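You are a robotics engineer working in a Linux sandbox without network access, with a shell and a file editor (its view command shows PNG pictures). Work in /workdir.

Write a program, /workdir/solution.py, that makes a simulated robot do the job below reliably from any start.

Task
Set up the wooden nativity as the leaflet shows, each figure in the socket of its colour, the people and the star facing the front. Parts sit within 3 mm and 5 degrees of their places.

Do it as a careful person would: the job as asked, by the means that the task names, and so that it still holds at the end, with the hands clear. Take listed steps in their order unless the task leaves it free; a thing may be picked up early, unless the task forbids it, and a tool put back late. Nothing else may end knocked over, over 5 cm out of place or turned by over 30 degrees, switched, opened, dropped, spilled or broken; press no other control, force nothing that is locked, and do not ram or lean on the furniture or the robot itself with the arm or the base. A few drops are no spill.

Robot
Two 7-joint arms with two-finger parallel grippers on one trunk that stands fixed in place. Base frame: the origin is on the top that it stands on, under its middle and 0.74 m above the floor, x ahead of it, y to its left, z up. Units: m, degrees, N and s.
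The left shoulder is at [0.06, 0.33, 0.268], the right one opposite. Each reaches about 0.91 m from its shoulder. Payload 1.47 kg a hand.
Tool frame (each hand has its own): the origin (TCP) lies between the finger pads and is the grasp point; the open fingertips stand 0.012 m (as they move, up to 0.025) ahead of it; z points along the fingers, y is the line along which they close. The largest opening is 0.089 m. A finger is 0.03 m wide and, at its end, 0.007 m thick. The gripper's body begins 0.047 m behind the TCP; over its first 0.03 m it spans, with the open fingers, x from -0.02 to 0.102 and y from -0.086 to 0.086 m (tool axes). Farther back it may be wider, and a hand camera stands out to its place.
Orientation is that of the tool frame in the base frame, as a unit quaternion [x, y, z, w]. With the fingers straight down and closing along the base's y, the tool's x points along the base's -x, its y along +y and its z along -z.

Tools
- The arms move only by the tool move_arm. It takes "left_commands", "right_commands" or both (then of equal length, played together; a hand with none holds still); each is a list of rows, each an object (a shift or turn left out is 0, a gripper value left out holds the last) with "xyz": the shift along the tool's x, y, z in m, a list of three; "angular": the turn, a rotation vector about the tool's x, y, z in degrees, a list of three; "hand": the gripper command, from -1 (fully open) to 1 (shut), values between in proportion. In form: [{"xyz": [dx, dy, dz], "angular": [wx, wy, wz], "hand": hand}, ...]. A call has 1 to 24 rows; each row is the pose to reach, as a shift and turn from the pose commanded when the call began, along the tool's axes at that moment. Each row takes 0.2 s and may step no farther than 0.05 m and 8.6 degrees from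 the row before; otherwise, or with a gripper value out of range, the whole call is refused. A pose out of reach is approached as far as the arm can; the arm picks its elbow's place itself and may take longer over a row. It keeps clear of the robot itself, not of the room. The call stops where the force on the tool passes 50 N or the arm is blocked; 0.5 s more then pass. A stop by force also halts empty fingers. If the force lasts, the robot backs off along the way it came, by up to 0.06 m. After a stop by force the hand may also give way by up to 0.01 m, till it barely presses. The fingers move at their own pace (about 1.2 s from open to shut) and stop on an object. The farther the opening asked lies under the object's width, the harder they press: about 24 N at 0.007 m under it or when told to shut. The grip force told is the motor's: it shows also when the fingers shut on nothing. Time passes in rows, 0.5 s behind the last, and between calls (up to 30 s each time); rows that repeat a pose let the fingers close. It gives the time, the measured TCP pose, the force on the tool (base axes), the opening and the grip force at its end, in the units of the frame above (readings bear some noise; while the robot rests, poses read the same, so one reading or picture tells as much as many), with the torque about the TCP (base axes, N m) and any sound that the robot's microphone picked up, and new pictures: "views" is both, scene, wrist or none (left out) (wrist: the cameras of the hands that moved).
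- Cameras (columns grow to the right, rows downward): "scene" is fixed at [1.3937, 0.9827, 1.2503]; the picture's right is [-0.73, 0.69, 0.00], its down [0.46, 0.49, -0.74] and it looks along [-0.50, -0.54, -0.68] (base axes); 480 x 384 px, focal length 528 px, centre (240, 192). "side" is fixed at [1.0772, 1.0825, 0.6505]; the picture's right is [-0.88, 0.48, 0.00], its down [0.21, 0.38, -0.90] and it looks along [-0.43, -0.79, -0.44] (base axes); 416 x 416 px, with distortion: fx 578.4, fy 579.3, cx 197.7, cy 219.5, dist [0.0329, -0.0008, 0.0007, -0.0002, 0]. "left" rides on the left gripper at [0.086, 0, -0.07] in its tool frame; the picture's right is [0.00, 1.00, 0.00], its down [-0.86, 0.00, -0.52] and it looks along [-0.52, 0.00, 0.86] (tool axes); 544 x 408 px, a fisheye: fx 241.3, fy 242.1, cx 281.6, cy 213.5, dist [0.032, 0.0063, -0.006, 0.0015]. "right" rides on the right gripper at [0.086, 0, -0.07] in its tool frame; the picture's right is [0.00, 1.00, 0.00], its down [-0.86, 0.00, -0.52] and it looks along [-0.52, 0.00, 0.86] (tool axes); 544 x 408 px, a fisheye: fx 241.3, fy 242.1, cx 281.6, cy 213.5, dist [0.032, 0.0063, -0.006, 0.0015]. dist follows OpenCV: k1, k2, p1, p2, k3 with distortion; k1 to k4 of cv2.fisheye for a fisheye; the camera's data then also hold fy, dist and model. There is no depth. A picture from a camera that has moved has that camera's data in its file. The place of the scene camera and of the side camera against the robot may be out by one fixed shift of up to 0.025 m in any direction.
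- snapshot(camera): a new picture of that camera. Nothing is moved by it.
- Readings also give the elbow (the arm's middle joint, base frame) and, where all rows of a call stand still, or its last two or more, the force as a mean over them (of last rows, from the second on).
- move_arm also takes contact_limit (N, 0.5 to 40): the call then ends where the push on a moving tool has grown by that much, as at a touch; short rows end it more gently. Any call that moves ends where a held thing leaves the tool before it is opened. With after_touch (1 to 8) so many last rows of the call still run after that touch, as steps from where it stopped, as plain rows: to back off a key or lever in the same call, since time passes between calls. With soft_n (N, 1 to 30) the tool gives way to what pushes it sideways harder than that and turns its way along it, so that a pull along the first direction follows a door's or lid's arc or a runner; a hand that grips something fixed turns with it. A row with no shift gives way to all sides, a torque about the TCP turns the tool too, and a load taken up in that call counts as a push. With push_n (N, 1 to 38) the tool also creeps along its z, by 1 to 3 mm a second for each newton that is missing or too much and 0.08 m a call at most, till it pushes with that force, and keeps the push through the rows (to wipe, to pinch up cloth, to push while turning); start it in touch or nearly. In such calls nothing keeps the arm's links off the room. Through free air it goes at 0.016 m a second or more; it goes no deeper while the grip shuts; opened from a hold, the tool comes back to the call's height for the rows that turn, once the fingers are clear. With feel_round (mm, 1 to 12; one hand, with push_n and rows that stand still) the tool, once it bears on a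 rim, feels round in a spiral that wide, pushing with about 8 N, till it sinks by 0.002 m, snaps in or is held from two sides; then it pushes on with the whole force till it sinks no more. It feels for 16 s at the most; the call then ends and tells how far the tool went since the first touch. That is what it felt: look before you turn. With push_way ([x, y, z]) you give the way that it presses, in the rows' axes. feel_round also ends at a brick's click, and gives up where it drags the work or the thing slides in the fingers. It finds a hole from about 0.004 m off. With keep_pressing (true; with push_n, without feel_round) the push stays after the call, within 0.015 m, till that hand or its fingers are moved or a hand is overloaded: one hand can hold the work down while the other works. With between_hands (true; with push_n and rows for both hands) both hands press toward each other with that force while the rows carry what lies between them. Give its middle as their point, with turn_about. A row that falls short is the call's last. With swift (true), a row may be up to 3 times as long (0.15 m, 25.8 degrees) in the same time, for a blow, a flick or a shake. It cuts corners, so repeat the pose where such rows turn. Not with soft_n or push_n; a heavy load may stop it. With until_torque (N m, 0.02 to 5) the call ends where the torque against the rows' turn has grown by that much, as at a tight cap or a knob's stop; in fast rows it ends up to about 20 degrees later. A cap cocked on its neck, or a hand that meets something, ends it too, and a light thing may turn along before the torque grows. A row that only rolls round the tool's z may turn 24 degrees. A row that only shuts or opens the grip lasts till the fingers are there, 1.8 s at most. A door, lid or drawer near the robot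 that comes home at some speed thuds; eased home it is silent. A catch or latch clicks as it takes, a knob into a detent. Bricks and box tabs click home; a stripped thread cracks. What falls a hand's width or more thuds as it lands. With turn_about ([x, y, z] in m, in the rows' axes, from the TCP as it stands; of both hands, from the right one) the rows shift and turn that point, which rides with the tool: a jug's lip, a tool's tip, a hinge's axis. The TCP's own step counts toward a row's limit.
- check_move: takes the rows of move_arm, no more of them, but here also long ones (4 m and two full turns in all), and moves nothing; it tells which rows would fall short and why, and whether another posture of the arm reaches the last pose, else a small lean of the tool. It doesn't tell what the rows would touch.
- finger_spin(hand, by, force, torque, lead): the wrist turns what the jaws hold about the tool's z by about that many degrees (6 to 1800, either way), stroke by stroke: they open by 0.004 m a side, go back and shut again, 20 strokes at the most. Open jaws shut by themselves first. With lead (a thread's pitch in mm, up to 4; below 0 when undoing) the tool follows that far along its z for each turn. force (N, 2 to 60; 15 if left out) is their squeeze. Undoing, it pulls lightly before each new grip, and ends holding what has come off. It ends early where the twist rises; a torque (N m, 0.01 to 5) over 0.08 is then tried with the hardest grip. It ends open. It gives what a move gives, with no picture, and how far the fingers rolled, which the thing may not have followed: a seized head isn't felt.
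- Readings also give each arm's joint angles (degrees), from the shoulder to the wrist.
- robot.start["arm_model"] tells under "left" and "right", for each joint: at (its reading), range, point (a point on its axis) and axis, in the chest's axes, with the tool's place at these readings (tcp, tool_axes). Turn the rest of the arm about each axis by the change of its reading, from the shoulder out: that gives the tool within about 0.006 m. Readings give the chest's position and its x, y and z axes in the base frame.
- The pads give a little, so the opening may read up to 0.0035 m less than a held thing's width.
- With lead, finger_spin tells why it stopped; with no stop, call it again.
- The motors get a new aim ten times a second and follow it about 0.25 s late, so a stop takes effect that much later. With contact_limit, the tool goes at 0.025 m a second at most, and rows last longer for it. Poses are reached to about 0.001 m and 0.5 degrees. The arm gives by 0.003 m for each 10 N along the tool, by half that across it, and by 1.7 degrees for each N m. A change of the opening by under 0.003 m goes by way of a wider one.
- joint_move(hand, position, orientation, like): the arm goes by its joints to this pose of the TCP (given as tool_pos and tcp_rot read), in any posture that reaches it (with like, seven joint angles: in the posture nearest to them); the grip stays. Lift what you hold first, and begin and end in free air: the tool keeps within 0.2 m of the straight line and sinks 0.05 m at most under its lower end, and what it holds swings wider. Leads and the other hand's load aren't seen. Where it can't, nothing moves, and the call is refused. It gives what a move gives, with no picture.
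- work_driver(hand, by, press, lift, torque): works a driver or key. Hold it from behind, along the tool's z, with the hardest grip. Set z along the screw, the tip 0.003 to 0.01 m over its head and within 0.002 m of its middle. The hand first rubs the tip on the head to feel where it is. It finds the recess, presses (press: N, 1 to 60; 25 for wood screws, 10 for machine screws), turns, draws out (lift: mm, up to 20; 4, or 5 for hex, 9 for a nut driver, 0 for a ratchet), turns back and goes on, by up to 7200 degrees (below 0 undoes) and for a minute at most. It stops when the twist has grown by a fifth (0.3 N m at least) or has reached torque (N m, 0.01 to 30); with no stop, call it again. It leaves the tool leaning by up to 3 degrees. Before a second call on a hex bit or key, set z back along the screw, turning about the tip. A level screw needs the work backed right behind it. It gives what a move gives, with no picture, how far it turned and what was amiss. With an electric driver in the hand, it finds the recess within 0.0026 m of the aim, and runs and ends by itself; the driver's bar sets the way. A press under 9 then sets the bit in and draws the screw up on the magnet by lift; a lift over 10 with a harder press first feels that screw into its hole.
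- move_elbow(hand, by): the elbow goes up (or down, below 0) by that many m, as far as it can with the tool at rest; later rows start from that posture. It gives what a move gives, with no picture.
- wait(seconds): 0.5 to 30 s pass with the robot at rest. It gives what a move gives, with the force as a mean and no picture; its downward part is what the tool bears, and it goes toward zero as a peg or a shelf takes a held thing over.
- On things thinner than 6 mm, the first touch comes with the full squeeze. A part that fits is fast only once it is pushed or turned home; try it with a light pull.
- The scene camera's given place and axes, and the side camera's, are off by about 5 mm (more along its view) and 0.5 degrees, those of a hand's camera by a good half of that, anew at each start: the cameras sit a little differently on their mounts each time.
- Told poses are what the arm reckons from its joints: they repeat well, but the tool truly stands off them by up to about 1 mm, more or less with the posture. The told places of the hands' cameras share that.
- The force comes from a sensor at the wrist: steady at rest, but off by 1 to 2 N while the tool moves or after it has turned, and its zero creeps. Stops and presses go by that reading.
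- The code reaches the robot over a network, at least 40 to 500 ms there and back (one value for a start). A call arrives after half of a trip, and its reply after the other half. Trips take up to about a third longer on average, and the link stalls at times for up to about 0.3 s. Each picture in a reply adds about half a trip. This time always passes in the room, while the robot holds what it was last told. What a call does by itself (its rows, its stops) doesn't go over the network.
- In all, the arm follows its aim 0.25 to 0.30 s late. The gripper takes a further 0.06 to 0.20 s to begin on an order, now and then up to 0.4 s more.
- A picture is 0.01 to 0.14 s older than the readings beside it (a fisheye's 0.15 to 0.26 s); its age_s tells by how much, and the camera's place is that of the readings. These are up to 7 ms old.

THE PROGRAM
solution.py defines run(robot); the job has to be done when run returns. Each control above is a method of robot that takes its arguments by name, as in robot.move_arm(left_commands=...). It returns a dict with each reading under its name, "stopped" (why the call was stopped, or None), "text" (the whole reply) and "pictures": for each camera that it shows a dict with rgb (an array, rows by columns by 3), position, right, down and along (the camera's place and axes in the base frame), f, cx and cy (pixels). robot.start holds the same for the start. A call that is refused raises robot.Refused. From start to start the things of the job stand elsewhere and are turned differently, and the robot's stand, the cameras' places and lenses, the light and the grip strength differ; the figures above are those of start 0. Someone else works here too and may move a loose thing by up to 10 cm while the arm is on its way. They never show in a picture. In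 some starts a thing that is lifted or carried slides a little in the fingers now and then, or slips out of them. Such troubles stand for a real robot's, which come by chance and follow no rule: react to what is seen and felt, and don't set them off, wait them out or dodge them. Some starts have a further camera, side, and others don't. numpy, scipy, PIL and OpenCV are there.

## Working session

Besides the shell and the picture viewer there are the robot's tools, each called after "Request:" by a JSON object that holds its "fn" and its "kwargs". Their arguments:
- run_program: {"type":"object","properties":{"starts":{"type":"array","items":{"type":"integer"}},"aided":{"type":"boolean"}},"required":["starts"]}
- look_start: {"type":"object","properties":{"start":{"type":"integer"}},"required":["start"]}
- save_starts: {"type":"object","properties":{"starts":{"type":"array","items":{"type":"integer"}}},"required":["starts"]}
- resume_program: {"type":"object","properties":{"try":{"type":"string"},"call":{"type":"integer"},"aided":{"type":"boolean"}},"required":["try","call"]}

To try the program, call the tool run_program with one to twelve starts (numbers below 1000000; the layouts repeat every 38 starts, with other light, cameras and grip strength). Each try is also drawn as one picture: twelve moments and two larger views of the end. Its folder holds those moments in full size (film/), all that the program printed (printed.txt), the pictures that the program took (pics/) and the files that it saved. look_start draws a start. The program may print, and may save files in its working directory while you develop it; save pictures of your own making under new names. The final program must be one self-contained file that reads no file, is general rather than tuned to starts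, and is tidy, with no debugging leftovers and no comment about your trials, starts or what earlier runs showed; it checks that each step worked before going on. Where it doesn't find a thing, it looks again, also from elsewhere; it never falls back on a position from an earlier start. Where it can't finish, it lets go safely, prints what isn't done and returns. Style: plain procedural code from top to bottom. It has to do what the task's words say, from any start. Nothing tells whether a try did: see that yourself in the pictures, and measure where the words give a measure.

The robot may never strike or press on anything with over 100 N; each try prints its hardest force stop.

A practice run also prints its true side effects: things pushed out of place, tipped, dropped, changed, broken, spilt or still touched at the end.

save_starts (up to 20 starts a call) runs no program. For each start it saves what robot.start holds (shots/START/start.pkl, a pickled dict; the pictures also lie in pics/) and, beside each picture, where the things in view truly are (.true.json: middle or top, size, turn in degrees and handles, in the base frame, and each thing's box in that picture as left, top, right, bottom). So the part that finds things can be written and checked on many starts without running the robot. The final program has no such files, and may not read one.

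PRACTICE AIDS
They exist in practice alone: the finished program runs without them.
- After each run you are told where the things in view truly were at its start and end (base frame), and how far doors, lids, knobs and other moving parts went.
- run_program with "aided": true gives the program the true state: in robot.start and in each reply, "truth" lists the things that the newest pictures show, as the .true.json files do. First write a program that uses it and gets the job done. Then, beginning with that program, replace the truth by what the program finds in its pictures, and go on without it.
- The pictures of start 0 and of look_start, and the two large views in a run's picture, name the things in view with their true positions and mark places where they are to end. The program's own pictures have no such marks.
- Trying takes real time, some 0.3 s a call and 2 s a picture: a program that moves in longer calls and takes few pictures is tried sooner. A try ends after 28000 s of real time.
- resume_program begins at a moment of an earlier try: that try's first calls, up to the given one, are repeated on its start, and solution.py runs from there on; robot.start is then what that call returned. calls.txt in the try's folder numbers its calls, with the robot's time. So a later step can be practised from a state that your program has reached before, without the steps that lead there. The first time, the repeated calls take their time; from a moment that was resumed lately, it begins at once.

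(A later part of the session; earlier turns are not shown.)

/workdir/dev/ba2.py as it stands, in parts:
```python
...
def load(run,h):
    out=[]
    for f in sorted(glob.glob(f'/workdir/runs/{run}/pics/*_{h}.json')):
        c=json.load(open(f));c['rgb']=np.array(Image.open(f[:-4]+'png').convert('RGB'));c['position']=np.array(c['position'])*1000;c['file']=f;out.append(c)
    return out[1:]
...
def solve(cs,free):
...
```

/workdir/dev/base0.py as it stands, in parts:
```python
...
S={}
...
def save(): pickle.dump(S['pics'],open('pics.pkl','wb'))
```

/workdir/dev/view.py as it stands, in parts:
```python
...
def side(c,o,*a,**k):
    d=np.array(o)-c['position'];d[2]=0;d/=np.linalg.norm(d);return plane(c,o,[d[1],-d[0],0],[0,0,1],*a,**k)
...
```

View /workdir/pics/a.png

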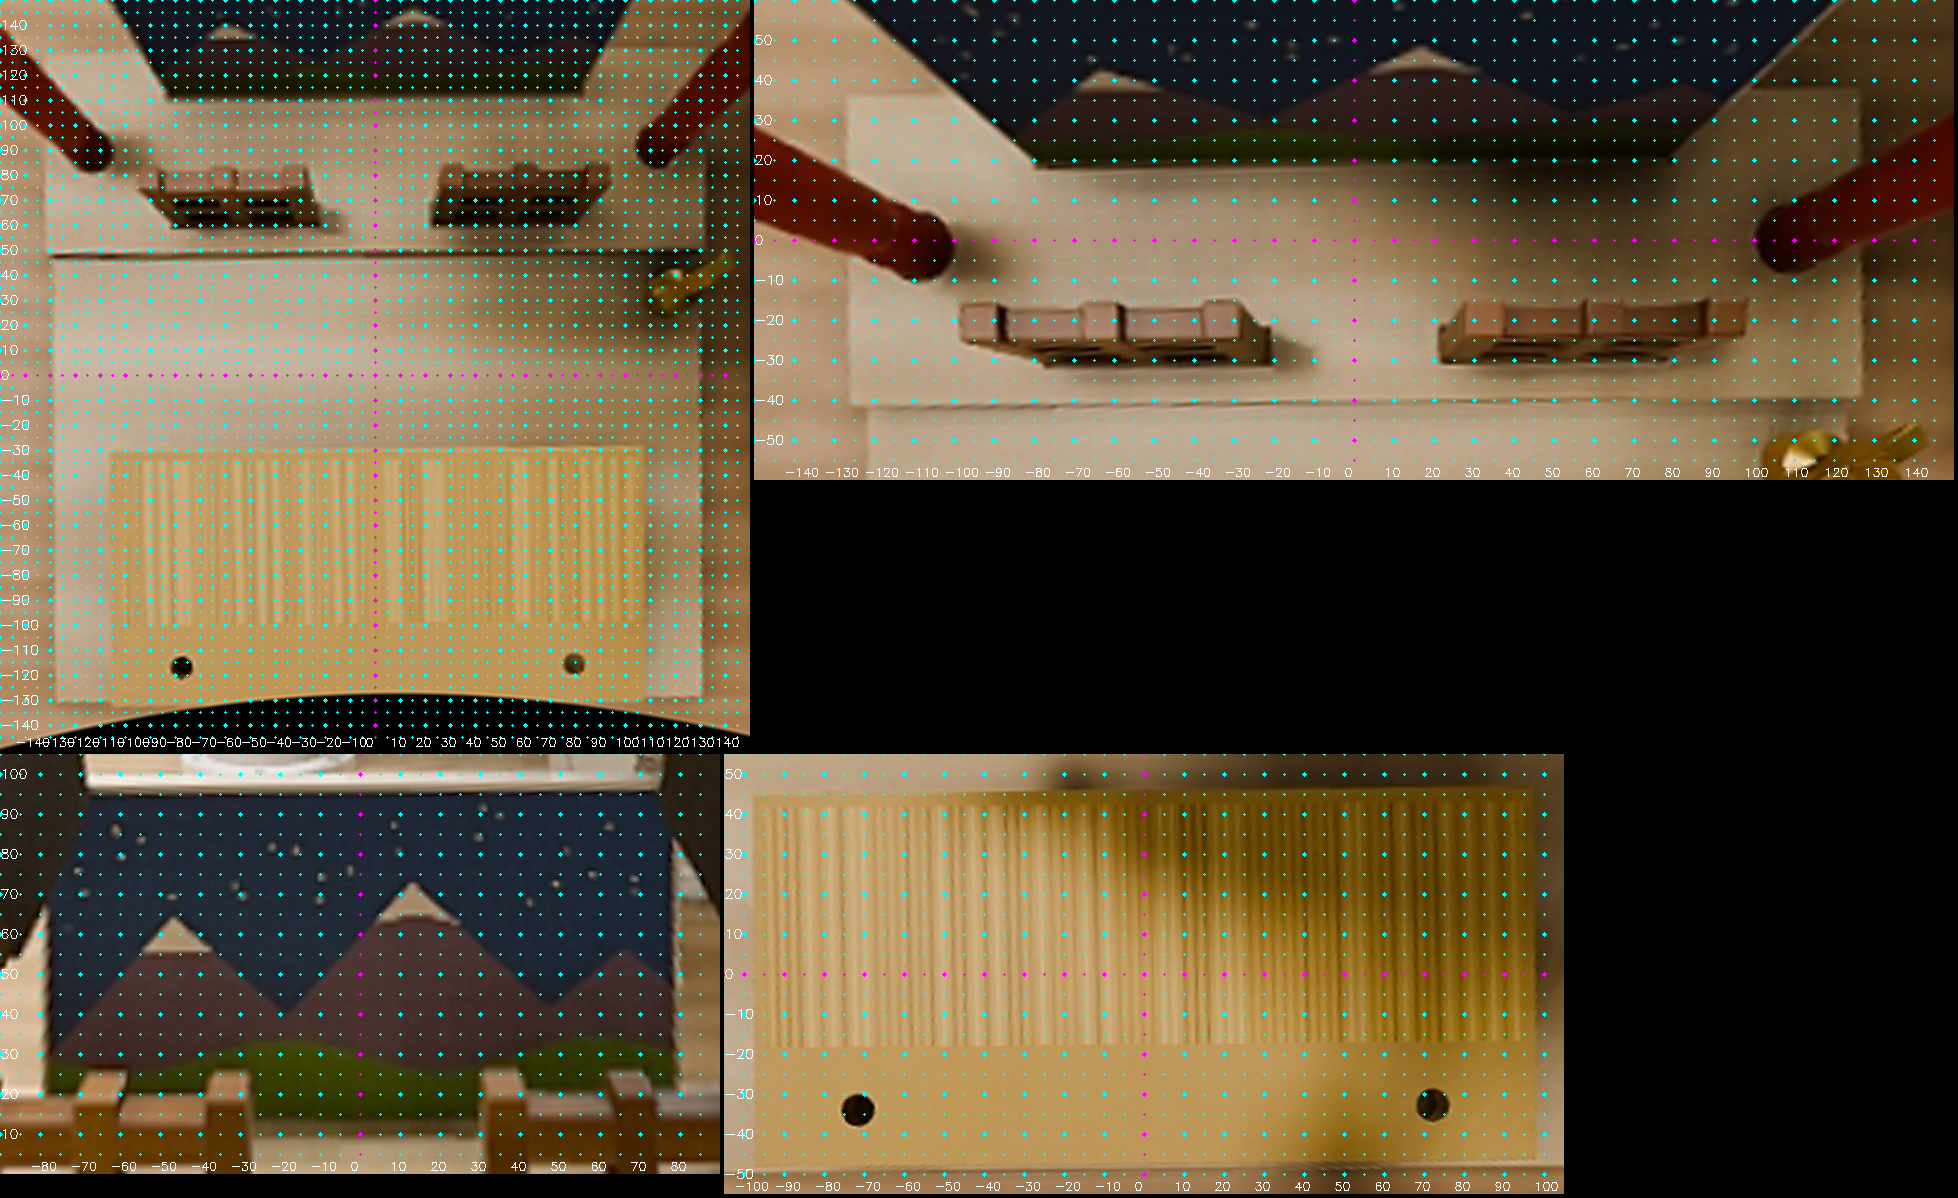

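```bash
cd /workdir; mkdir -p src; cat > src/10_head.py <<'E'
"""Set up the wooden nativity, step by step as its leaflet shows.

Every part is found by fitting its shape to the hand cameras' pictures.  A grip is chosen that is
clear of all else both where the part is and where it goes, the part is measured again in the
fingers, eased into its place, and checked there.

Lengths are in mm and angles in degrees; poses are 4 x 4 matrices in the base frame.  A part's own
frame has its origin under the middle of its foot, z up, and its front towards -y.
"""
import itertools
from types import SimpleNamespace as Record

import cv2
import numpy as np
from scipy.spatial.transform import Rotation

HANDS = ("left", "right")
SIDE = {"left": 1, "right": -1}
OTHER = {"left": "right", "right": "left"}
UP = np.array([0.0, 0.0, 1.0])


# ---------------------------------------------------------------- poses

def shift(x=0.0, y=0.0, z=0.0):
    pose = np.eye(4)
    pose[:3, 3] = x, y, z
    return pose


def turn(x=0.0, y=0.0, z=0.0):
    """The turn with this rotation vector."""
    pose = np.eye(4)
    pose[:3, :3] = cv2.Rodrigues(np.radians([float(x), float(y), float(z)]))[0]
    return pose


def inverse(pose):
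    return np.linalg.inv(pose)


def moved(pose, points):
    return np.asarray(points, float) @ pose[:3, :3].T + pose[:3, 3]


def unit(vectors):
    return vectors / (np.linalg.norm(vectors, axis=-1, keepdims=True) + 1e-12)


def heading(vector):
    return np.degrees(np.arctan2(vector[1], vector[0]))


def bearing(angle):
    return turn(z=angle)[:3, 0]


def tilt(pose):
    return np.degrees(np.arccos(np.clip(pose[2, 2], -1, 1)))


def turn_between(first, second):
    """The rotation vector, in base axes, that turns the first pose into the second."""
    return Rotation.from_matrix(second[:3, :3] @ first[:3, :3].T).as_rotvec(degrees=True)


def gap(first, second, point=(0, 0, 0)):
    """How far apart two poses of one thing are: at one of its points, and in angle."""
    return (np.linalg.norm(moved(first, point) - moved(second, point)),
            np.linalg.norm(turn_between(first, second)))


def tool_pose(position, yaw, lean=0.0):
    """Fingers down and the camera on the side of yaw; a lean swings the fingers to that side."""
    return shift(*position) @ turn(z=yaw) @ turn(x=180) @ turn(y=lean)


E
cat > src/20_shapes.py <<'E'
# ---------------------------------------------------------------- shapes

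PAINT = {
    "blue": (45, 90, 160), "green": (45, 115, 55), "purple": (105, 60, 145), "red": (170, 35, 30),
    "brown": (105, 62, 34), "white": (195, 192, 185), "cream": (200, 190, 165),
    "grey": (120, 122, 126), "orange": (205, 112, 50), "pink": (205, 160, 168),
    "gold": (185, 140, 45), "skin": (180, 130, 85), "black": (25, 22, 22), "straw": (200, 165, 85),
    "hay": (190, 170, 100), "night": (30, 42, 72), "hill": (78, 56, 66), "peg": (190, 165, 125),
    "sand": (185, 172, 128), "hole": (45, 28, 20), "paper": (190, 185, 178)}
PAINTS = list(PAINT)
SPACING = 1.0
LIFT = 0.05


def ring(x, y, radius, count=20):
    angles = np.arange(count) * 2 * np.pi / count
    return np.c_[x + radius * np.cos(angles), y + radius * np.sin(angles)]


def oblong(x0, x1, y0, y1):
    return np.array([(x0, y0), (x1, y0), (x1, y1), (x0, y1)], float)


def cut_into_triangles(outline):
    """Corner numbers of the triangles that fill an anticlockwise outline."""
    def area(a, b, c):
        (x0, y0), (x1, y1), (x2, y2) = outline[a], outline[b], outline[c]
        return (x1 - x0) * (y2 - y0) - (y1 - y0) * (x2 - x0)

    left, triangles = list(range(len(outline))), []
    while len(left) > 2:
        ears = ((left[i - 2], left[i - 1], left[i]) for i in range(len(left)))
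        a, b, c = next((a, b, c) for a, b, c in ears if area(a, b, c) > 0 and not any(
            min(area(a, b, p), area(b, c, p), area(c, a, p)) > 0 for p in left))
        triangles.append((a, b, c))
        left.remove(b)
    return triangles


def lathe(profile, paint, at=(0, 0, 0), sides=24):
    """A turned solid: (radius, height) from the bottom up, with one paint or one for each step."""
    paints = [paint] * len(profile) if isinstance(paint, str) else paint
    rings = [np.c_[ring(0, 0, radius, sides), np.full(sides, z)] + at for radius, z in profile]
    faces = []
    for low, high, colour in zip(rings, rings[1:], paints):
        for i in range(sides):
            faces += [((low[i - 1], low[i], high[i]), colour, None),
                      ((low[i - 1], high[i], high[i - 1]), colour, None)]
    return faces


def ball(radius, at, paint):
    angles = np.linspace(0, np.pi, 10)
    return lathe(np.c_[np.sin(angles), -np.cos(angles)].round(6) * radius, paint, at, 18)


def board(outline, y0, y1, paint):
    """A solid sawn from a board: its anticlockwise outline in (x, z), between two values of y."""
    front, back = ([(x, y, z) for x, z in outline] for y in (y0, y1))
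    corners = []
    for a, b, c in cut_into_triangles(outline):
        corners += [(front[a], front[b], front[c]), (back[c], back[b], back[a])]
    for i in range(len(outline)):
        corners += [(front[i], front[i - 1], back[i - 1]), (front[i], back[i - 1], back[i])]
    return [(triangle, paint, None) for triangle in corners]


def block(x0, x1, y0, y1, z0, z1, paint):
    return board(oblong(x0, x1, z0, z1), y0, y1, paint)


def patch(outline, place, paint, ground):
    """A painted patch; place maps a corner of its outline onto the surface."""
    corners = [place(*corner) for corner in outline]
    return [([corners[i] for i in triangle], paint, ground)
            for triangle in cut_into_triangles(outline)]


def on_front(outline, y, paint, ground):
    return patch(outline, lambda x, z: (x, y - LIFT, z), paint, ground)


def on_top(outline, z, paint, ground):
    return patch(outline, lambda x, y: (x, y, z + LIFT), paint, ground)


def on_round(outline, radius, paint, ground):
    return patch(outline, lambda x, z: (x, -np.sqrt(radius ** 2 - x ** 2), z), paint, ground)


def mirrored(solid, factors):
    return [(np.array(corners)[::-1] * factors, paint, ground) for corners, paint, ground in solid]


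def make_shape(solids):
    """Join solids and patches into one shape, with points along its edges and over its skin."""
    corners, paints, flat, sides = [], [], [], {}
    for number, solid in enumerate(solids):
        for triangle, paint, ground in solid:
            keys = [tuple(corner) for corner in np.round(triangle, 3).tolist()]
            if len(set(keys)) == 3:
                for i in range(3):
                    key = (number, ground) + tuple(sorted((keys[i - 1], keys[i])))
                    sides.setdefault(key, []).append(len(corners))
                corners.append(triangle)
                paints.append(PAINTS.index(paint))
                flat.append(ground is not None)
    corners, paints, flat = np.array(corners, float), np.array(paints), np.array(flat)
    spans = np.cross(corners[:, 1] - corners[:, 0], corners[:, 2] - corners[:, 0])
    normals, areas = unit(spans), np.linalg.norm(spans, axis=1) / 2

    ends = np.array([key[2:] for key in sides])
    faces = np.array([(pair[0], pair[-1]) for pair in sides.values()])
    beside = paints[faces]
    beside[:, 1] = [PAINTS.index(key[1]) if len(pair) == 1 and key[1] else paints[pair[-1]]
                    for key, pair in sides.items()]
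    bend = (normals[faces[:, 0]] * normals[faces[:, 1]]).sum(1)
    real = (beside[:, 0] != beside[:, 1]) | ((bend < 0.9999) & ~flat[faces[:, 0]])
    lengths = np.linalg.norm(ends[:, 1] - ends[:, 0], axis=1)
    counts = np.ceil(lengths / SPACING).astype(int) * real
    edge = np.repeat(np.arange(len(ends)), counts)
    along = np.concatenate([(np.arange(n) + 0.5) / n for n in counts if n])[:, None]
    edges = Record(points=ends[edge, 0] * (1 - along) + ends[edge, 1] * along,
                   ways=unit(ends[edge, 1] - ends[edge, 0]), faces=faces[edge],
                   paints=beside[edge], sharp=bend[edge] < 0.6, flat=flat[faces[edge, 0]],
                   lengths=lengths[edge] / counts[edge])

    random = np.random.default_rng(0)
    weights = areas * ~flat
    face = random.choice(len(areas), int(np.clip(weights.sum() / 12, 400, 1500)),
                         p=weights / weights.sum())
    points = np.einsum("ij,ijk->ik", random.dirichlet([1, 1, 1], len(face)), corners[face])
    skin = Record(points=points, normals=normals[face], paints=paints[face])
    for i in np.flatnonzero(flat):
        a, b, c = corners[i]
        u, v, height = np.linalg.solve(np.c_[b - a, c - a, normals[i]], (points - a).T)
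        skin.paints[(u > 0) & (v > 0) & (u + v < 1) & (abs(height) < 1)] = paints[i]

    cloud = np.r_[corners.reshape(-1, 3), edges.points, points]
    low, high = cloud.min(0), cloud.max(0)
    middle, radius = (low + high) / 2, np.linalg.norm(high - low) / 2
    cloud = cloud[np.argsort(-np.linalg.norm((cloud - middle) / (high - low), axis=1))]
    cells = np.round((cloud - middle) / max(6, radius / 14))
    return Record(corners=corners, normals=normals, solid=corners[~flat], edges=edges, skin=skin,
                  cloud=cloud[np.unique(cells, axis=0, return_index=True)[1]],
                  low=low, high=high, middle=middle, radius=radius)


def person(robe, trim, extras):
    body = lathe([(0, 0), (11.3, 0), (12, 0.8), (12, 12.8), (12, 14.6), (12, 17.6), (12, 19.4),
                  (12, 30), (11.6, 34), (9.6, 42), (6, 46.2), (0, 46.2)],
                 [robe] * 3 + [trim, "black", trim] + [robe] * 5)
    eyes = [on_round(ring(x, 55, 1, 6), 8.7, "black", "skin") for x in (-3.3, 3.3)]
    chest = [on_round([(-2.1, 29.2), (2.1, 29.2), (4.5, 35), (0, 35.01), (-4.5, 35)], 12.1, trim, robe),
             on_round(ring(0, 26.6, 3, 10), 12.1, "skin", robe)]
    return make_shape([body, ball(8.5, (0, 0, 53.5), "skin")] + eyes + chest + extras)


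def king(robe, trim):
    crown = [(0, 58.5), (7.3, 58.5), (8.8, 68), (7.8, 68), (0, 65)]
    return person(robe, trim, [lathe(crown, "gold")])


def angel():
    wing = board([(3, 26), (17, 31), (19, 51), (3, 42.5)], 11.3, 14.2, "gold")
    halo = lathe([(0, 62.4), (8.3, 62.4), (8.3, 64.4), (0, 64.4)], "gold")
    return person("white", "gold", [wing, mirrored(wing, (-1, 1, 1)), halo])


def animal(back, eye, paint, facing):
    legs = [(-18, 12), (-11, 12), (-10, 23), (5, 23), (6, 12), (13, 12)]
    marks = [on_front(oblong(-11.6, 3.4, 25.4, 36.9), -7, "red", paint),
             on_front(oblong(-11.6, 3.4, 31.6, 33.7), -7 - LIFT, "gold", "red"),
             on_front(ring(*eye, 1, 6), -7, "black", paint)]
    solids = [block(-21, 21, -9, 9, 0, 12, "green"), board(legs + back, -7, 7, paint)]
    solids += marks + [mirrored(mark, (1, -1, 1)) for mark in marks]
    return make_shape(solids if facing > 0 else [mirrored(s, (-1, 1, 1)) for s in solids])


def manger():
    rims = [block(x, x + 3, -19, 19, 22, 28, "brown") for x in (-12, 9)]
    rims += [block(-9, 9, y, y + 3, 22, 28, "brown") for y in (-19, 16)]
    return make_shape(rims + [block(-12, 12, -19, 19, 0, 22, "brown"),
                              on_top(oblong(-9, 9, -16, 16), 22, "hay", "brown")])


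def baby():
    quarter = np.linspace(0, np.pi / 2, 4)
    profile = [(4 * np.sin(a), 4 - 4 * np.cos(a)) for a in quarter]
    profile += [(radius, 16 - z) for radius, z in profile[::-1]]
    profile = [(0, 0)] + [(max(radius, 0.1), z) for radius, z in profile] + [(0, 16)]
    bundle = []
    for corners, paint, _ in lathe(profile, "pink", sides=16):
        corners = moved(turn(z=11.25), corners)
        bundle.append((corners + np.sign(corners.round(6)) * (4, 11, 0), paint, None))
    bands = [on_top(oblong(-5, 5, y - 0.6, y + 0.6), 16, "red", "pink") for y in (-2, -7)]
    return make_shape([bundle, ball(5.5, (0, 9, 13), "skin")] + bands)


def fence():
    solids = [block(-28, 28, -4, 4, 0, 17.5, "brown")]
    solids += [block(x, x + 7, -4, 4, 17.5, 56, "brown") for x in (-28, -3.5, 21)]
    solids += [block(x, x + 17.5, -3, 3, z, z + 7, "brown") for x in (-21, 3.5) for z in (26.5, 43.5)]
    return make_shape(solids)


def wall():
    hills = [(-79, 30), (79, 30), (79, 44), (66, 56), (48, 42), (13, 73), (-19, 40), (-47, 64)]
    return make_shape([
        block(-80, 80, -4, 4, 0, 98, "white"),
        on_front(oblong(-79, 79, 13, 97), -4, "night", "white"),
        on_front(hills, -4 - LIFT, "hill", "night"),
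        on_front(oblong(-79, 79, 13, 30), -4 - LIFT, "green", "green"),
        on_front([(-55, 55.5), (-37, 55.5), (-47, 64.5)], -4 - 2 * LIFT, "white", "night"),
        on_front([(4, 63), (13, 65), (25, 62), (13, 73.5)], -4 - 2 * LIFT, "white", "night")])


def post():
    return make_shape([lathe(
        [(0, 0), (7.3, 0), (8, 0.8), (8, 22), (6.5, 26), (8, 32), (8, 79), (6.5, 85), (8, 89),
         (8, 98), (3, 98), (3, 114.5), (2, 116), (0, 116)], ["red"] * 10 + ["peg"] * 3)])


def roof():
    holes = [on_top(ring(x, -33, 4), 6, "hole", "straw") for x in (-72, 72)]
    under = [patch(ring(x, -33, 4), lambda u, v: (u, -66 - v, -LIFT), "hole", "straw")
             for x in (-72, 72)]
    return make_shape([block(-98, 98, -47, 47, 0, 6, "straw")] + holes + under)


def gable():
    solids = [block(-84, 84, -9, 9, 0, 8, "red"),
              board([(-62, 8), (62, 8), (62, 12), (9, 42), (-9, 42), (-62, 12)], -7, 7, "white"),
              lathe([(0, 42), (2.8, 42), (2.8, 51.5), (1.8, 53), (0, 53)], "peg")]
    solids += [on_top(ring(x, 0, 4), 8, "hole", "red") for x in (-72, 72)]
    for x, paint in ((-31, "red"), (0, "blue"), (31, "red")):
        solids.append(on_front(ring(x, 16, 5.8, 12), -7, paint, "white"))
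        solids += [on_front(ring(x + leaf, 16, 3, 4), -7, "green", "white") for leaf in (-9, 9)]
    return make_shape(solids)


def star():
    points = ring(0, 0, 1, 10)[:, ::-1] * (-1, 1) * np.tile([15.5, 6.7], 5)[:, None] + (0, 28.5)
    cap = lathe([(0, 0), (8.3, 0), (8.3, 13), (3, 16), (3, 21), (0, 21)], "gold")
    return make_shape([cap, board(points, -2.5, 2.5, "gold")])


def plinth():
    slots = [(0, 78, 80.5, 4.5), (-121, 78, 28.5, 4.5), (121, 78, 28.5, 4.5), (0, 32, 12.5, 19.5),
             (-121, 22, 21.5, 9.5), (121, 22, 21.5, 9.5), (-118, -56, 21.5, 9.5)]
    holes = [oblong(x - a, x + a, y - b, y + b) for x, y, a, b in slots]
    holes += [ring(x, 40, 12.55, 28) for x in (-41, 41)] + [ring(x, 8, 8.5) for x in (-72, 72)]
    holes += [ring(x, -56, 12.55, 28) for x in (-48, 40, 85, 130)]
    return make_shape([block(-160, 160, -95, 95, 0, 20, "sand")]
                      + [on_top(hole, 20, "hole", "sand") for hole in holes])


def leaflet():
    return make_shape([[(moved(turn(x=-30.5), corners), paint, None)
                        for corners, paint, _ in block(-214, 214, 0, 2, 0, 305, "paper")]])


def all_shapes():
    hat = [(0, 58.8), (11.8, 58.8), (11.8, 60.8), (7, 61), (6.3, 66), (0, 67)]
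    cap = [(0, 57), (9, 57), (7.3, 63), (2, 69.5), (0, 70)]
    return {
        "plinth": plinth(), "leaflet": leaflet(), "manger": manger(), "baby": baby(),
        "mother": person("blue", "white", [lathe(hat, "white")]),
        "father": person("brown", "gold", [lathe(cap, "red")]), "angel": angel(),
        "red king": king("red", "gold"), "green king": king("green", "white"),
        "purple king": king("purple", "gold"),
        "ox": animal([(14.6, 26), (22.5, 27), (25.3, 32), (23.7, 36), (20.3, 42), (23.2, 49),
                      (17.5, 44), (14.6, 44.7), (10.6, 48), (10.6, 42), (2.7, 43.2), (-17, 39.4),
                      (-20.5, 33.4)], (19, 35.8), "orange", 1),
        "donkey": animal([(14, 33), (17, 37.2), (23.6, 34), (26.2, 38.4), (18.6, 48.2), (18.7, 56),
                          (15, 49), (13.5, 49.5), (11, 55), (10.4, 45), (4.5, 37.7), (-16, 37.5),
                          (-19.5, 32.2)], (19.2, 42.7), "grey", -1),
        "llama": animal([(15, 31.3), (16.2, 54), (23.3, 55.3), (24, 59.2), (16.5, 63.8),
                         (15.2, 70.5), (13, 63.2), (9.7, 61.3), (7.7, 38.4), (-15, 37.3),
                         (-20, 40.4), (-19, 26.3)], (17.2, 59.3), "cream", 1),
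        "fence": fence(), "wall": wall(), "post": post(), "roof": roof(), "gable": gable(),
        "star": star()}


E
cat > src/30_vision.py <<'E'
# ---------------------------------------------------------------- pictures

def project(view, points):
    """Where points appear in a hand camera's fisheye picture."""
    local = (points - view.pose[:3, 3]) @ view.pose[:3, :3]
    off_axis = np.hypot(local[..., 0], local[..., 1]) + 1e-9
    angle = np.minimum(np.arctan2(off_axis, local[..., 2]), 1.6)
    bent = angle * (1 + angle ** 2 * np.polyval(view.dist[::-1], angle ** 2))
    return local[..., :2] * (bent / off_axis)[..., None] * view.focal + view.centre


def sample(image, pixels):
    grid = np.asarray(pixels, np.float32).reshape(len(pixels), -1, 2)
    values = cv2.remap(image, grid, None, cv2.INTER_LINEAR)
    return values.reshape(pixels.shape[:-1] + image.shape[2:])


def look_up(image, pixels):
    """The nearest pixels' values; outside the picture, those of its border."""
    columns = np.clip(pixels[..., 0] + 0.5, 0, image.shape[1] - 1).astype(int)
    rows = np.clip(pixels[..., 1] + 0.5, 0, image.shape[0] - 1).astype(int)
    return image[rows, columns]


def make_view(picture, mount, opening):
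    """A picture with its camera; mount is how the camera truly sits against its told pose."""
    told = shift(*np.array(picture["position"]) * 1000)
    axes = np.c_[picture["right"], picture["down"], picture["along"]]
    told[:3, :3] = Rotation.from_matrix(axes).as_matrix()
    rgb = np.asarray(picture["rgb"], np.float32) / 255
    view = Record(told=told, pose=told @ mount, rgb=rgb, light=cv2.GaussianBlur(rgb ** 2.2, (0, 0), 0.6),
                  focal=np.array([picture["f"], picture["fy"]]), dist=np.array(picture["dist"]),
                  centre=np.array([picture["cx"], picture["cy"]]) - 0.5, odds={}, tints=None)
    rows, columns = np.indices(rgb.shape[:2])
    clear = np.hypot(columns - view.centre[0], rows - view.centre[1]) < 1.11 * view.focal[0]
    clear = np.pad(clear[4:-4, 4:-4], 4).astype(np.uint8)
    steps = np.array(list(itertools.product(np.linspace(-1, 1, 5), repeat=3)))
    for middle, half in zip(*hand_boxes(opening)):
        if abs(middle[0]) < 10:
            outline = project(view, moved(view.pose @ inverse(CAMERA), middle + half * steps))
            outline = cv2.convexHull(outline.astype(np.int32))
            cv2.fillConvexPoly(clear, outline, 0)
    view.clear = cv2.erode(clear, np.ones((5, 5), np.uint8)) > 0
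    return view


def hidden(eye, points, triangles, slack=0.6):
    """Which points have one of the triangles between themselves and the eye."""
    rays, spokes = (points - eye).astype(np.float32), (triangles - eye).astype(np.float32)
    walls = np.cross(spokes[:, [1, 2, 0]], spokes[:, [2, 0, 1]])
    volumes = (walls[:, 0] * spokes[:, 0]).sum(1)
    walls = walls[volumes < -1e-3] / volumes[volumes < -1e-3, None, None]
    u, v, w = (rays @ walls[:, i].T for i in range(3))
    beyond = 1 + slack / np.linalg.norm(rays, axis=1, keepdims=True)
    return ((u > 0) & (v > 0) & (w > 0) & (u + v + w > beyond)).any(1)


def in_sight(view, shape, pose, points, others):
    """Which of a shape's points the camera sees; others are (shape, pose) that may be in the way."""
    eye, world = view.pose[:3, 3], moved(pose, points)
    seen = look_up(view.clear, project(view, world))
    for other, place in [(shape, pose)] + list(others):
        middle = moved(place, other.middle) - eye
        near = seen & (np.linalg.norm(np.cross(unit(world - eye), middle), axis=1) < other.radius)
        if near.any():
            back = inverse(place)
            seen[near] = ~hidden(moved(back, eye), moved(back, world[near]), other.solid)
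    return seen


def expected_edges(view, shape, pose, others):
    """Points on the outlines, creases and painted borders that a view should show."""
    edges, eye = shape.edges, moved(inverse(pose), view.pose[:3, 3])
    facing = (unit(eye - shape.corners[:, 0]) * shape.normals).sum(1)[edges.faces]
    outline = (facing[:, 0] * facing[:, 1] < 0) & ~edges.flat
    painted = edges.paints[:, 0] != edges.paints[:, 1]
    chosen = np.flatnonzero(outline | ((facing.min(1) > 0.2) & (painted | edges.sharp)))
    rays = edges.points[chosen] - eye
    spans = np.linalg.norm(np.cross(edges.ways[chosen], rays), axis=1) / (rays ** 2).sum(1)
    run = np.cumsum(spans * edges.lengths[chosen] * view.focal[0])
    chosen = chosen[np.unique(run // max(2.0, run[-1] / 700), return_index=True)[1]]
    chosen = chosen[in_sight(view, shape, pose, edges.points[chosen], others)]
    points, ways = edges.points[chosen], edges.ways[chosen]
    near_side = facing[chosen].argmax(1)
    outward = unit(np.cross(ways, points - eye))
    inner = shape.corners[edges.faces[chosen, near_side]].mean(1) - points
    outward *= -np.sign((outward * inner).sum(1))[:, None]
    past = eye + (points + 0.7 * outward - eye) * 3
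    free = outline[chosen] & ~hidden(eye, past, shape.solid)
    return Record(points=points, ways=ways, outward=outward, free=free,
                  inside=edges.paints[chosen, near_side], flat=edges.flat[chosen],
                  outside=np.where(painted[chosen] & ~outline[chosen],
                                   edges.paints[chosen, 1 - near_side], -1),
                  weights=np.where(free | painted[chosen], 1.0, 0.35))


def find_edges(view, pose, edges, reach):
    """Note, across each expected edge, where the picture has edges and how well they suit it."""
    edges.pixels = project(view, moved(pose, edges.points))
    along = unit(project(view, moved(pose, edges.points + 0.1 * edges.ways)) - edges.pixels)
    outward = project(view, moved(pose, edges.points + 0.1 * edges.outward)) - edges.pixels
    edges.across = unit(outward - along * (outward * along).sum(1, keepdims=True))
    steps = np.arange(-reach - 1, reach + 1.1, 0.5)
    line = edges.pixels[:, None] + edges.across[:, None] * steps[:, None]
    light = sum(sample(view.light, line + along[:, None] * aside) for aside in (-1, 0, 1)) / 3
    rise = light[:, 2:] - light[:, :-2]
    slope = np.linalg.norm(rise / np.sqrt(light.mean(1, keepdims=True) + 0.01), axis=2)
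    before, here, after = slope[:, :-2], slope[:, 1:-1], slope[:, 2:]
    peak = (here > before) & (here >= after)
    edges.offsets = steps[2:-2] + peak * 0.25 * (after - before) / np.maximum(
        2 * here - before - after, 1e-9)
    change = (rise / (light[:, 2:] + light[:, :-2] + 0.012))[:, 1:-1]
    contrast = (change ** 2).sum(2)
    edges.merits = peak * contrast / (contrast + 0.1 ** 2) * look_up(view.clear, line[:, 2:-2])

    paints = (np.array(list(PAINT.values())) / 255) ** 2.2
    inside, outside = paints[edges.inside], paints[edges.outside]
    agreement = (unit(change) * unit((outside - inside) / (outside + inside))[:, None]).sum(2)
    known = (edges.outside >= 0) & (edges.inside != PAINTS.index("hole"))
    edges.merits[known] *= np.clip(0.3 + agreement[known], 0.02, 1)


def match_edges(view, pose, edges, blur):
    """For each edge: how many pixels off the likeliest picture edge lies, and how sure that is."""
    now = ((project(view, moved(pose, edges.points)) - edges.pixels) * edges.across).sum(1)
    misses = edges.offsets - now[:, None]
    votes = edges.merits ** 2 * np.exp(-0.5 * (misses / blur) ** 2)
    total = votes.sum(1) + 1e-9
    return (votes * misses).sum(1) / total, total / (total + 0.1)


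def nudged(pose, frame, change):
    """A pose after a small shift and turn (six numbers) along and about the axes of a frame."""
    return frame @ shift(*change[:3]) @ turn(*change[3:]) @ inverse(frame) @ pose


def edge_slopes(view, pose, edges, frame):
    """How far each edge moves across itself, in pixels, for each of the six numbers of a nudge."""
    world = moved(pose, edges.points)
    pixels = project(view, world[:, None] + np.r_[np.zeros((1, 3)), np.eye(3) * 0.01])
    pull = ((pixels[:, 1:] - pixels[:, :1]) * edges.across[:, None]).sum(2) * 100
    lever = np.radians(np.cross(world - frame[:3, 3], pull))
    return np.c_[pull @ frame[:3, :3], lever @ frame[:3, :3]]


def fit(shape, pose, views, play, others=(), frame=None, reaches=(6, 3)):
    """Fit a shape's edges to the views.

    play is how far the pose may be off, along and about the axes of the frame (by default the
    base's axes at the shape's origin).  The result has the pose, the share of the edges that the
    pictures bear out, their number, and the doubt that is left in the six numbers.
    """
    frame = shift(*pose[:3, 3]) if frame is None else frame
    stiffness = np.diag(1 / np.maximum(play, 1e-4) ** 2)
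    start, change, sights, normal = pose, np.zeros(6), [], stiffness
    for reach in reaches:
        sights = [(view, expected_edges(view, shape, pose, others)) for view in views]
        sights = [(view, edges) for view, edges in sights if len(edges.points) > 5]
        for view, edges in sights:
            find_edges(view, pose, edges, reach)
            edges.slopes = edge_slopes(view, pose, edges, frame)
        for blur in np.repeat(np.geomspace(reach / 2, max(reach / 6, 0.55), 3), 2):
            normal, pull = stiffness.copy(), -stiffness @ change
            for view, edges in sights:
                misses, trust = match_edges(view, pose, edges, blur)
                weighted = edges.slopes.T * trust * edges.weights / max(blur, 1) ** 2
                normal += weighted @ edges.slopes
                pull += weighted @ misses
            change += np.linalg.solve(normal, pull)
            pose = nudged(start, frame, change)
    borne_out = count = 0.0
    for view, edges in sights:
        edges.misses, edges.trust = match_edges(view, pose, edges, 0.5)
        borne_out += edges.trust @ edges.weights
        count += edges.weights.sum()
    return Record(pose=pose, support=borne_out / (count + 5), count=count, sights=sights,
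                  change=change, doubt=np.sqrt(np.diag(np.linalg.inv(normal))))


E
cat > src/25_hand.py <<'E'
# ---------------------------------------------------------------- the hand

WIDEST = 88.8
CAMERA = shift(86, 0, -70) @ turn(y=-31.15) @ turn(z=90)


def fingertip(opening):
    """How far the fingertips stand ahead of the TCP: the fingers swing on 55 mm links."""
    return np.sqrt(55 ** 2 - (opening / 2 - 8.9) ** 2) - 30


def hand_boxes(opening):
    """Middles and half sizes of boxes that hold the fingers, body and camera, in tool axes."""
    pad, tip = opening / 2, fingertip(opening)
    knuckle, bend = 53 + 0.39 * opening, -32 - 0.37 * opening
    finger = [(-15, 15, pad, pad + 7, tip - 13, tip), (-15, 15, pad, pad + 14, tip - 42, tip - 13),
              (-14, 14, pad + 1, pad + 26, tip - 56, tip - 42),
              (-8, 8, pad + 10, (pad + 26 + knuckle) / 2, bend - 10, tip - 50),
              (-8, 8, 40, knuckle, bend - 20, bend + 7)]
    boxes = finger + [(x0, x1, -y1, -y0, z0, z1) for x0, x1, y0, y1, z0, z1 in finger]
    boxes += [(-27, 27, -52, 52, -80, -45), (-37, 37, -51, 51, -150, -80),
              (-59, -30, -18, 18, -117, -77), (68, 108, -17, 17, -100, -61), (35, 85, -8, 8, -126, -86)]
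    boxes = np.array(boxes, float).reshape(-1, 3, 2)
    return boxes.mean(2), (boxes[..., 1] - boxes[..., 0]) / 2


E
cat > dev/lib.py <<'E'
import glob,json,pickle,time,sys
from PIL import Image
exec(compile(''.join(open(f).read() for f in sorted(glob.glob('/workdir/src/*.py'))),'/workdir/dev/all.py','exec'))
open('/workdir/dev/all.py','w').write(''.join(open(f).read() for f in sorted(glob.glob('/workdir/src/*.py'))))
np.set_printoptions(precision=2,suppress=True,linewidth=200)
def loadpic(f):
    c=json.load(open(f));c['rgb']=np.array(Image.open(f[:-4]+'png').convert('RGB'));return c
def V(run,h):
    d=pickle.load(open('/workdir/dev/cal.pkl','rb'))[run[4:],h]
    return [make_view(loadpic(f),shift(*d[:3])@turn(*d[3:]),88.8) for f in sorted(glob.glob(f'/workdir/runs/{run}/pics/*_{h}.json'))[1:]]
def overlay(view,shape,pose,edges=None,size=380,others=(),dots=True):
    px=project(view,moved(pose,shape.cloud));px=np.clip(px,0,[544,408]);c=(px.min(0)+px.max(0))/2;r=(px.max(0)-px.min(0)).max()/2+7;s=size/2/r
    M=np.array([[-s,0,size/2+s*c[0]],[0,-s,size/2+s*c[1]]])
    im=cv2.warpAffine((view.rgb**.75*255).astype('u1'),M,(size,size),flags=cv2.INTER_CUBIC)
    if edges is None: edges=expected_edges(view,shape,pose,others);edges.trust=np.ones(len(edges.points))
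    if dots:
      for p,t,w in zip(project(view,moved(pose,edges.points)),edges.trust,edges.weights):
        q=M@[*p,1];cv2.circle(im,(int(round(q[0])),int(round(q[1]))),1,((0,255,0) if w==1 else (0,255,255)) if t>.5 else (255,0,255),-1)
    return im
def sheet(ims,n=5,name='/workdir/pics/a.png'):
    h=max(i.shape[0] for i in ims);w=max(i.shape[1] for i in ims)
    ims=[np.pad(i,((0,h-i.shape[0]),(0,w-i.shape[1]),(0,0))) for i in ims];ims+=[ims[0]*0]*(-len(ims)%n)
    Image.fromarray(np.vstack([np.hstack(ims[i:i+n]) for i in range(0,len(ims),n)])).save(name)
def P(x,y,z,yaw): return shift(x,y,z)@turn(z=yaw)
def desc(T): return f"({T[0,3]:.1f},{T[1,3]:.1f},{T[2,3]:.1f}) yaw {heading(T[:3,0]):.1f} tilt {tilt(T):.1f}"
E
cat > dev/t1.py <<'E'
from lib import *
t=time.time();S=all_shapes();print(time.time()-t,{k:(len(s.solid),len(s.cloud)) for k,s in S.items()})
c=V('004_start0','left')[9:];l=V('003_start0','left');m=V('005_start0','left')[9:];a=V('005_start0','right');b=V('005_start38','right');r3=V('003_start0','right');r6=V('006_start0','right')
jobs={'purple king':(P(534,64,20,90),c[0:4]),'mother':(P(534,64,20,90),c[4:7]),'angel':(P(534,64,20,90),c[7:11]),'father':(P(534,64,20,90),c[11:14]),
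'ox':(P(572,294,8,90),c[14:16]),'donkey':(P(572,369,8,90),c[16:18]),'llama':(P(572,444,8,90),c[18:20]),'baby':(P(635,408,8,90),c[20:23]),'manger':(P(689,191,0,50),m+[l[21]]),
'star':(P(524.7,53,20,167),a[9:13]),'fence':(P(535,65,20,90),b[13:15]),'post':(P(535,65,20,90),b[15:17]),'gable':(P(535,64,20,90),b[17:20]),'wall':(P(429,-267,8,90),[r3[1],r6[2]]),'roof':(P(615,-266,28,90),r6[:2])}
if __name__=='__main__':
  ims=[]
  for k in sys.argv[1:]:
    T,vs=jobs[k];t=time.time();f=fit(S[k],T,vs,[3,3,.5,0,0,10],reaches=(8,4,3));print(k,desc(f.pose),round(f.support,2),f.count,f.doubt,round(time.time()-t,2))
    ims+=[overlay(v,S[k],f.pose,e) for v,e in f.sights]
  sheet(ims)
E
cd dev; python3 t1.py baby manger star fence post gable donkey
```

```text
0.2642402648925781 {'plinth': (12, 735), 'leaflet': (12, 481), 'manger': (60, 131), 'baby': (544, 57), 'mother': (960, 200), 'father': (912, 175), 'angel': (888, 180), 'red king': (912, 179), 'green king': (912, 179), 'purple king': (912, 179), 'ox': (84, 218), 'donkey': (84, 220), 'llama': (80, 216), 'fence': (96, 280), 'wall': (12, 743), 'post': (576, 149), 'roof': (12, 347), 'gable': (176, 329), 'star': (228, 51)}
baby (635.8,408.1,7.6) yaw 90.3 tilt 0.0 0.57 354.1 [0.07 0.06 0.09 0.   0.   0.41] 0.02
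manger (689.0,189.9,0.9) yaw 49.6 tilt 0.0 0.5 797.2499999999999 [0.04 0.04 0.04 0.   0.   0.17] 0.03
star (524.3,52.3,19.3) yaw 164.8 tilt 0.0 0.61 642.0 [0.04 0.03 0.04 0.   0.   0.24] 0.03
fence (534.6,64.2,19.5) yaw 90.8 tilt 0.0 0.54 680.6499999999999 [0.05 0.04 0.05 0.   0.   0.13] 0.03
post (534.8,65.2,19.7) yaw 84.3 tilt 0.0 0.73 252.34999999999994 [0.08 0.06 0.15 0.   0.   4.58] 0.02
gable (536.1,63.6,20.1) yaw 90.3 tilt 0.0 0.62 1239.9 [0.03 0.05 0.04 0.   0.   0.05] 0.05
donkey (572.5,367.9,8.1) yaw 90.6 tilt 0.0 0.7 457.0 [0.08 0.05 0.07 0.   0.   0.27] 0.02
```

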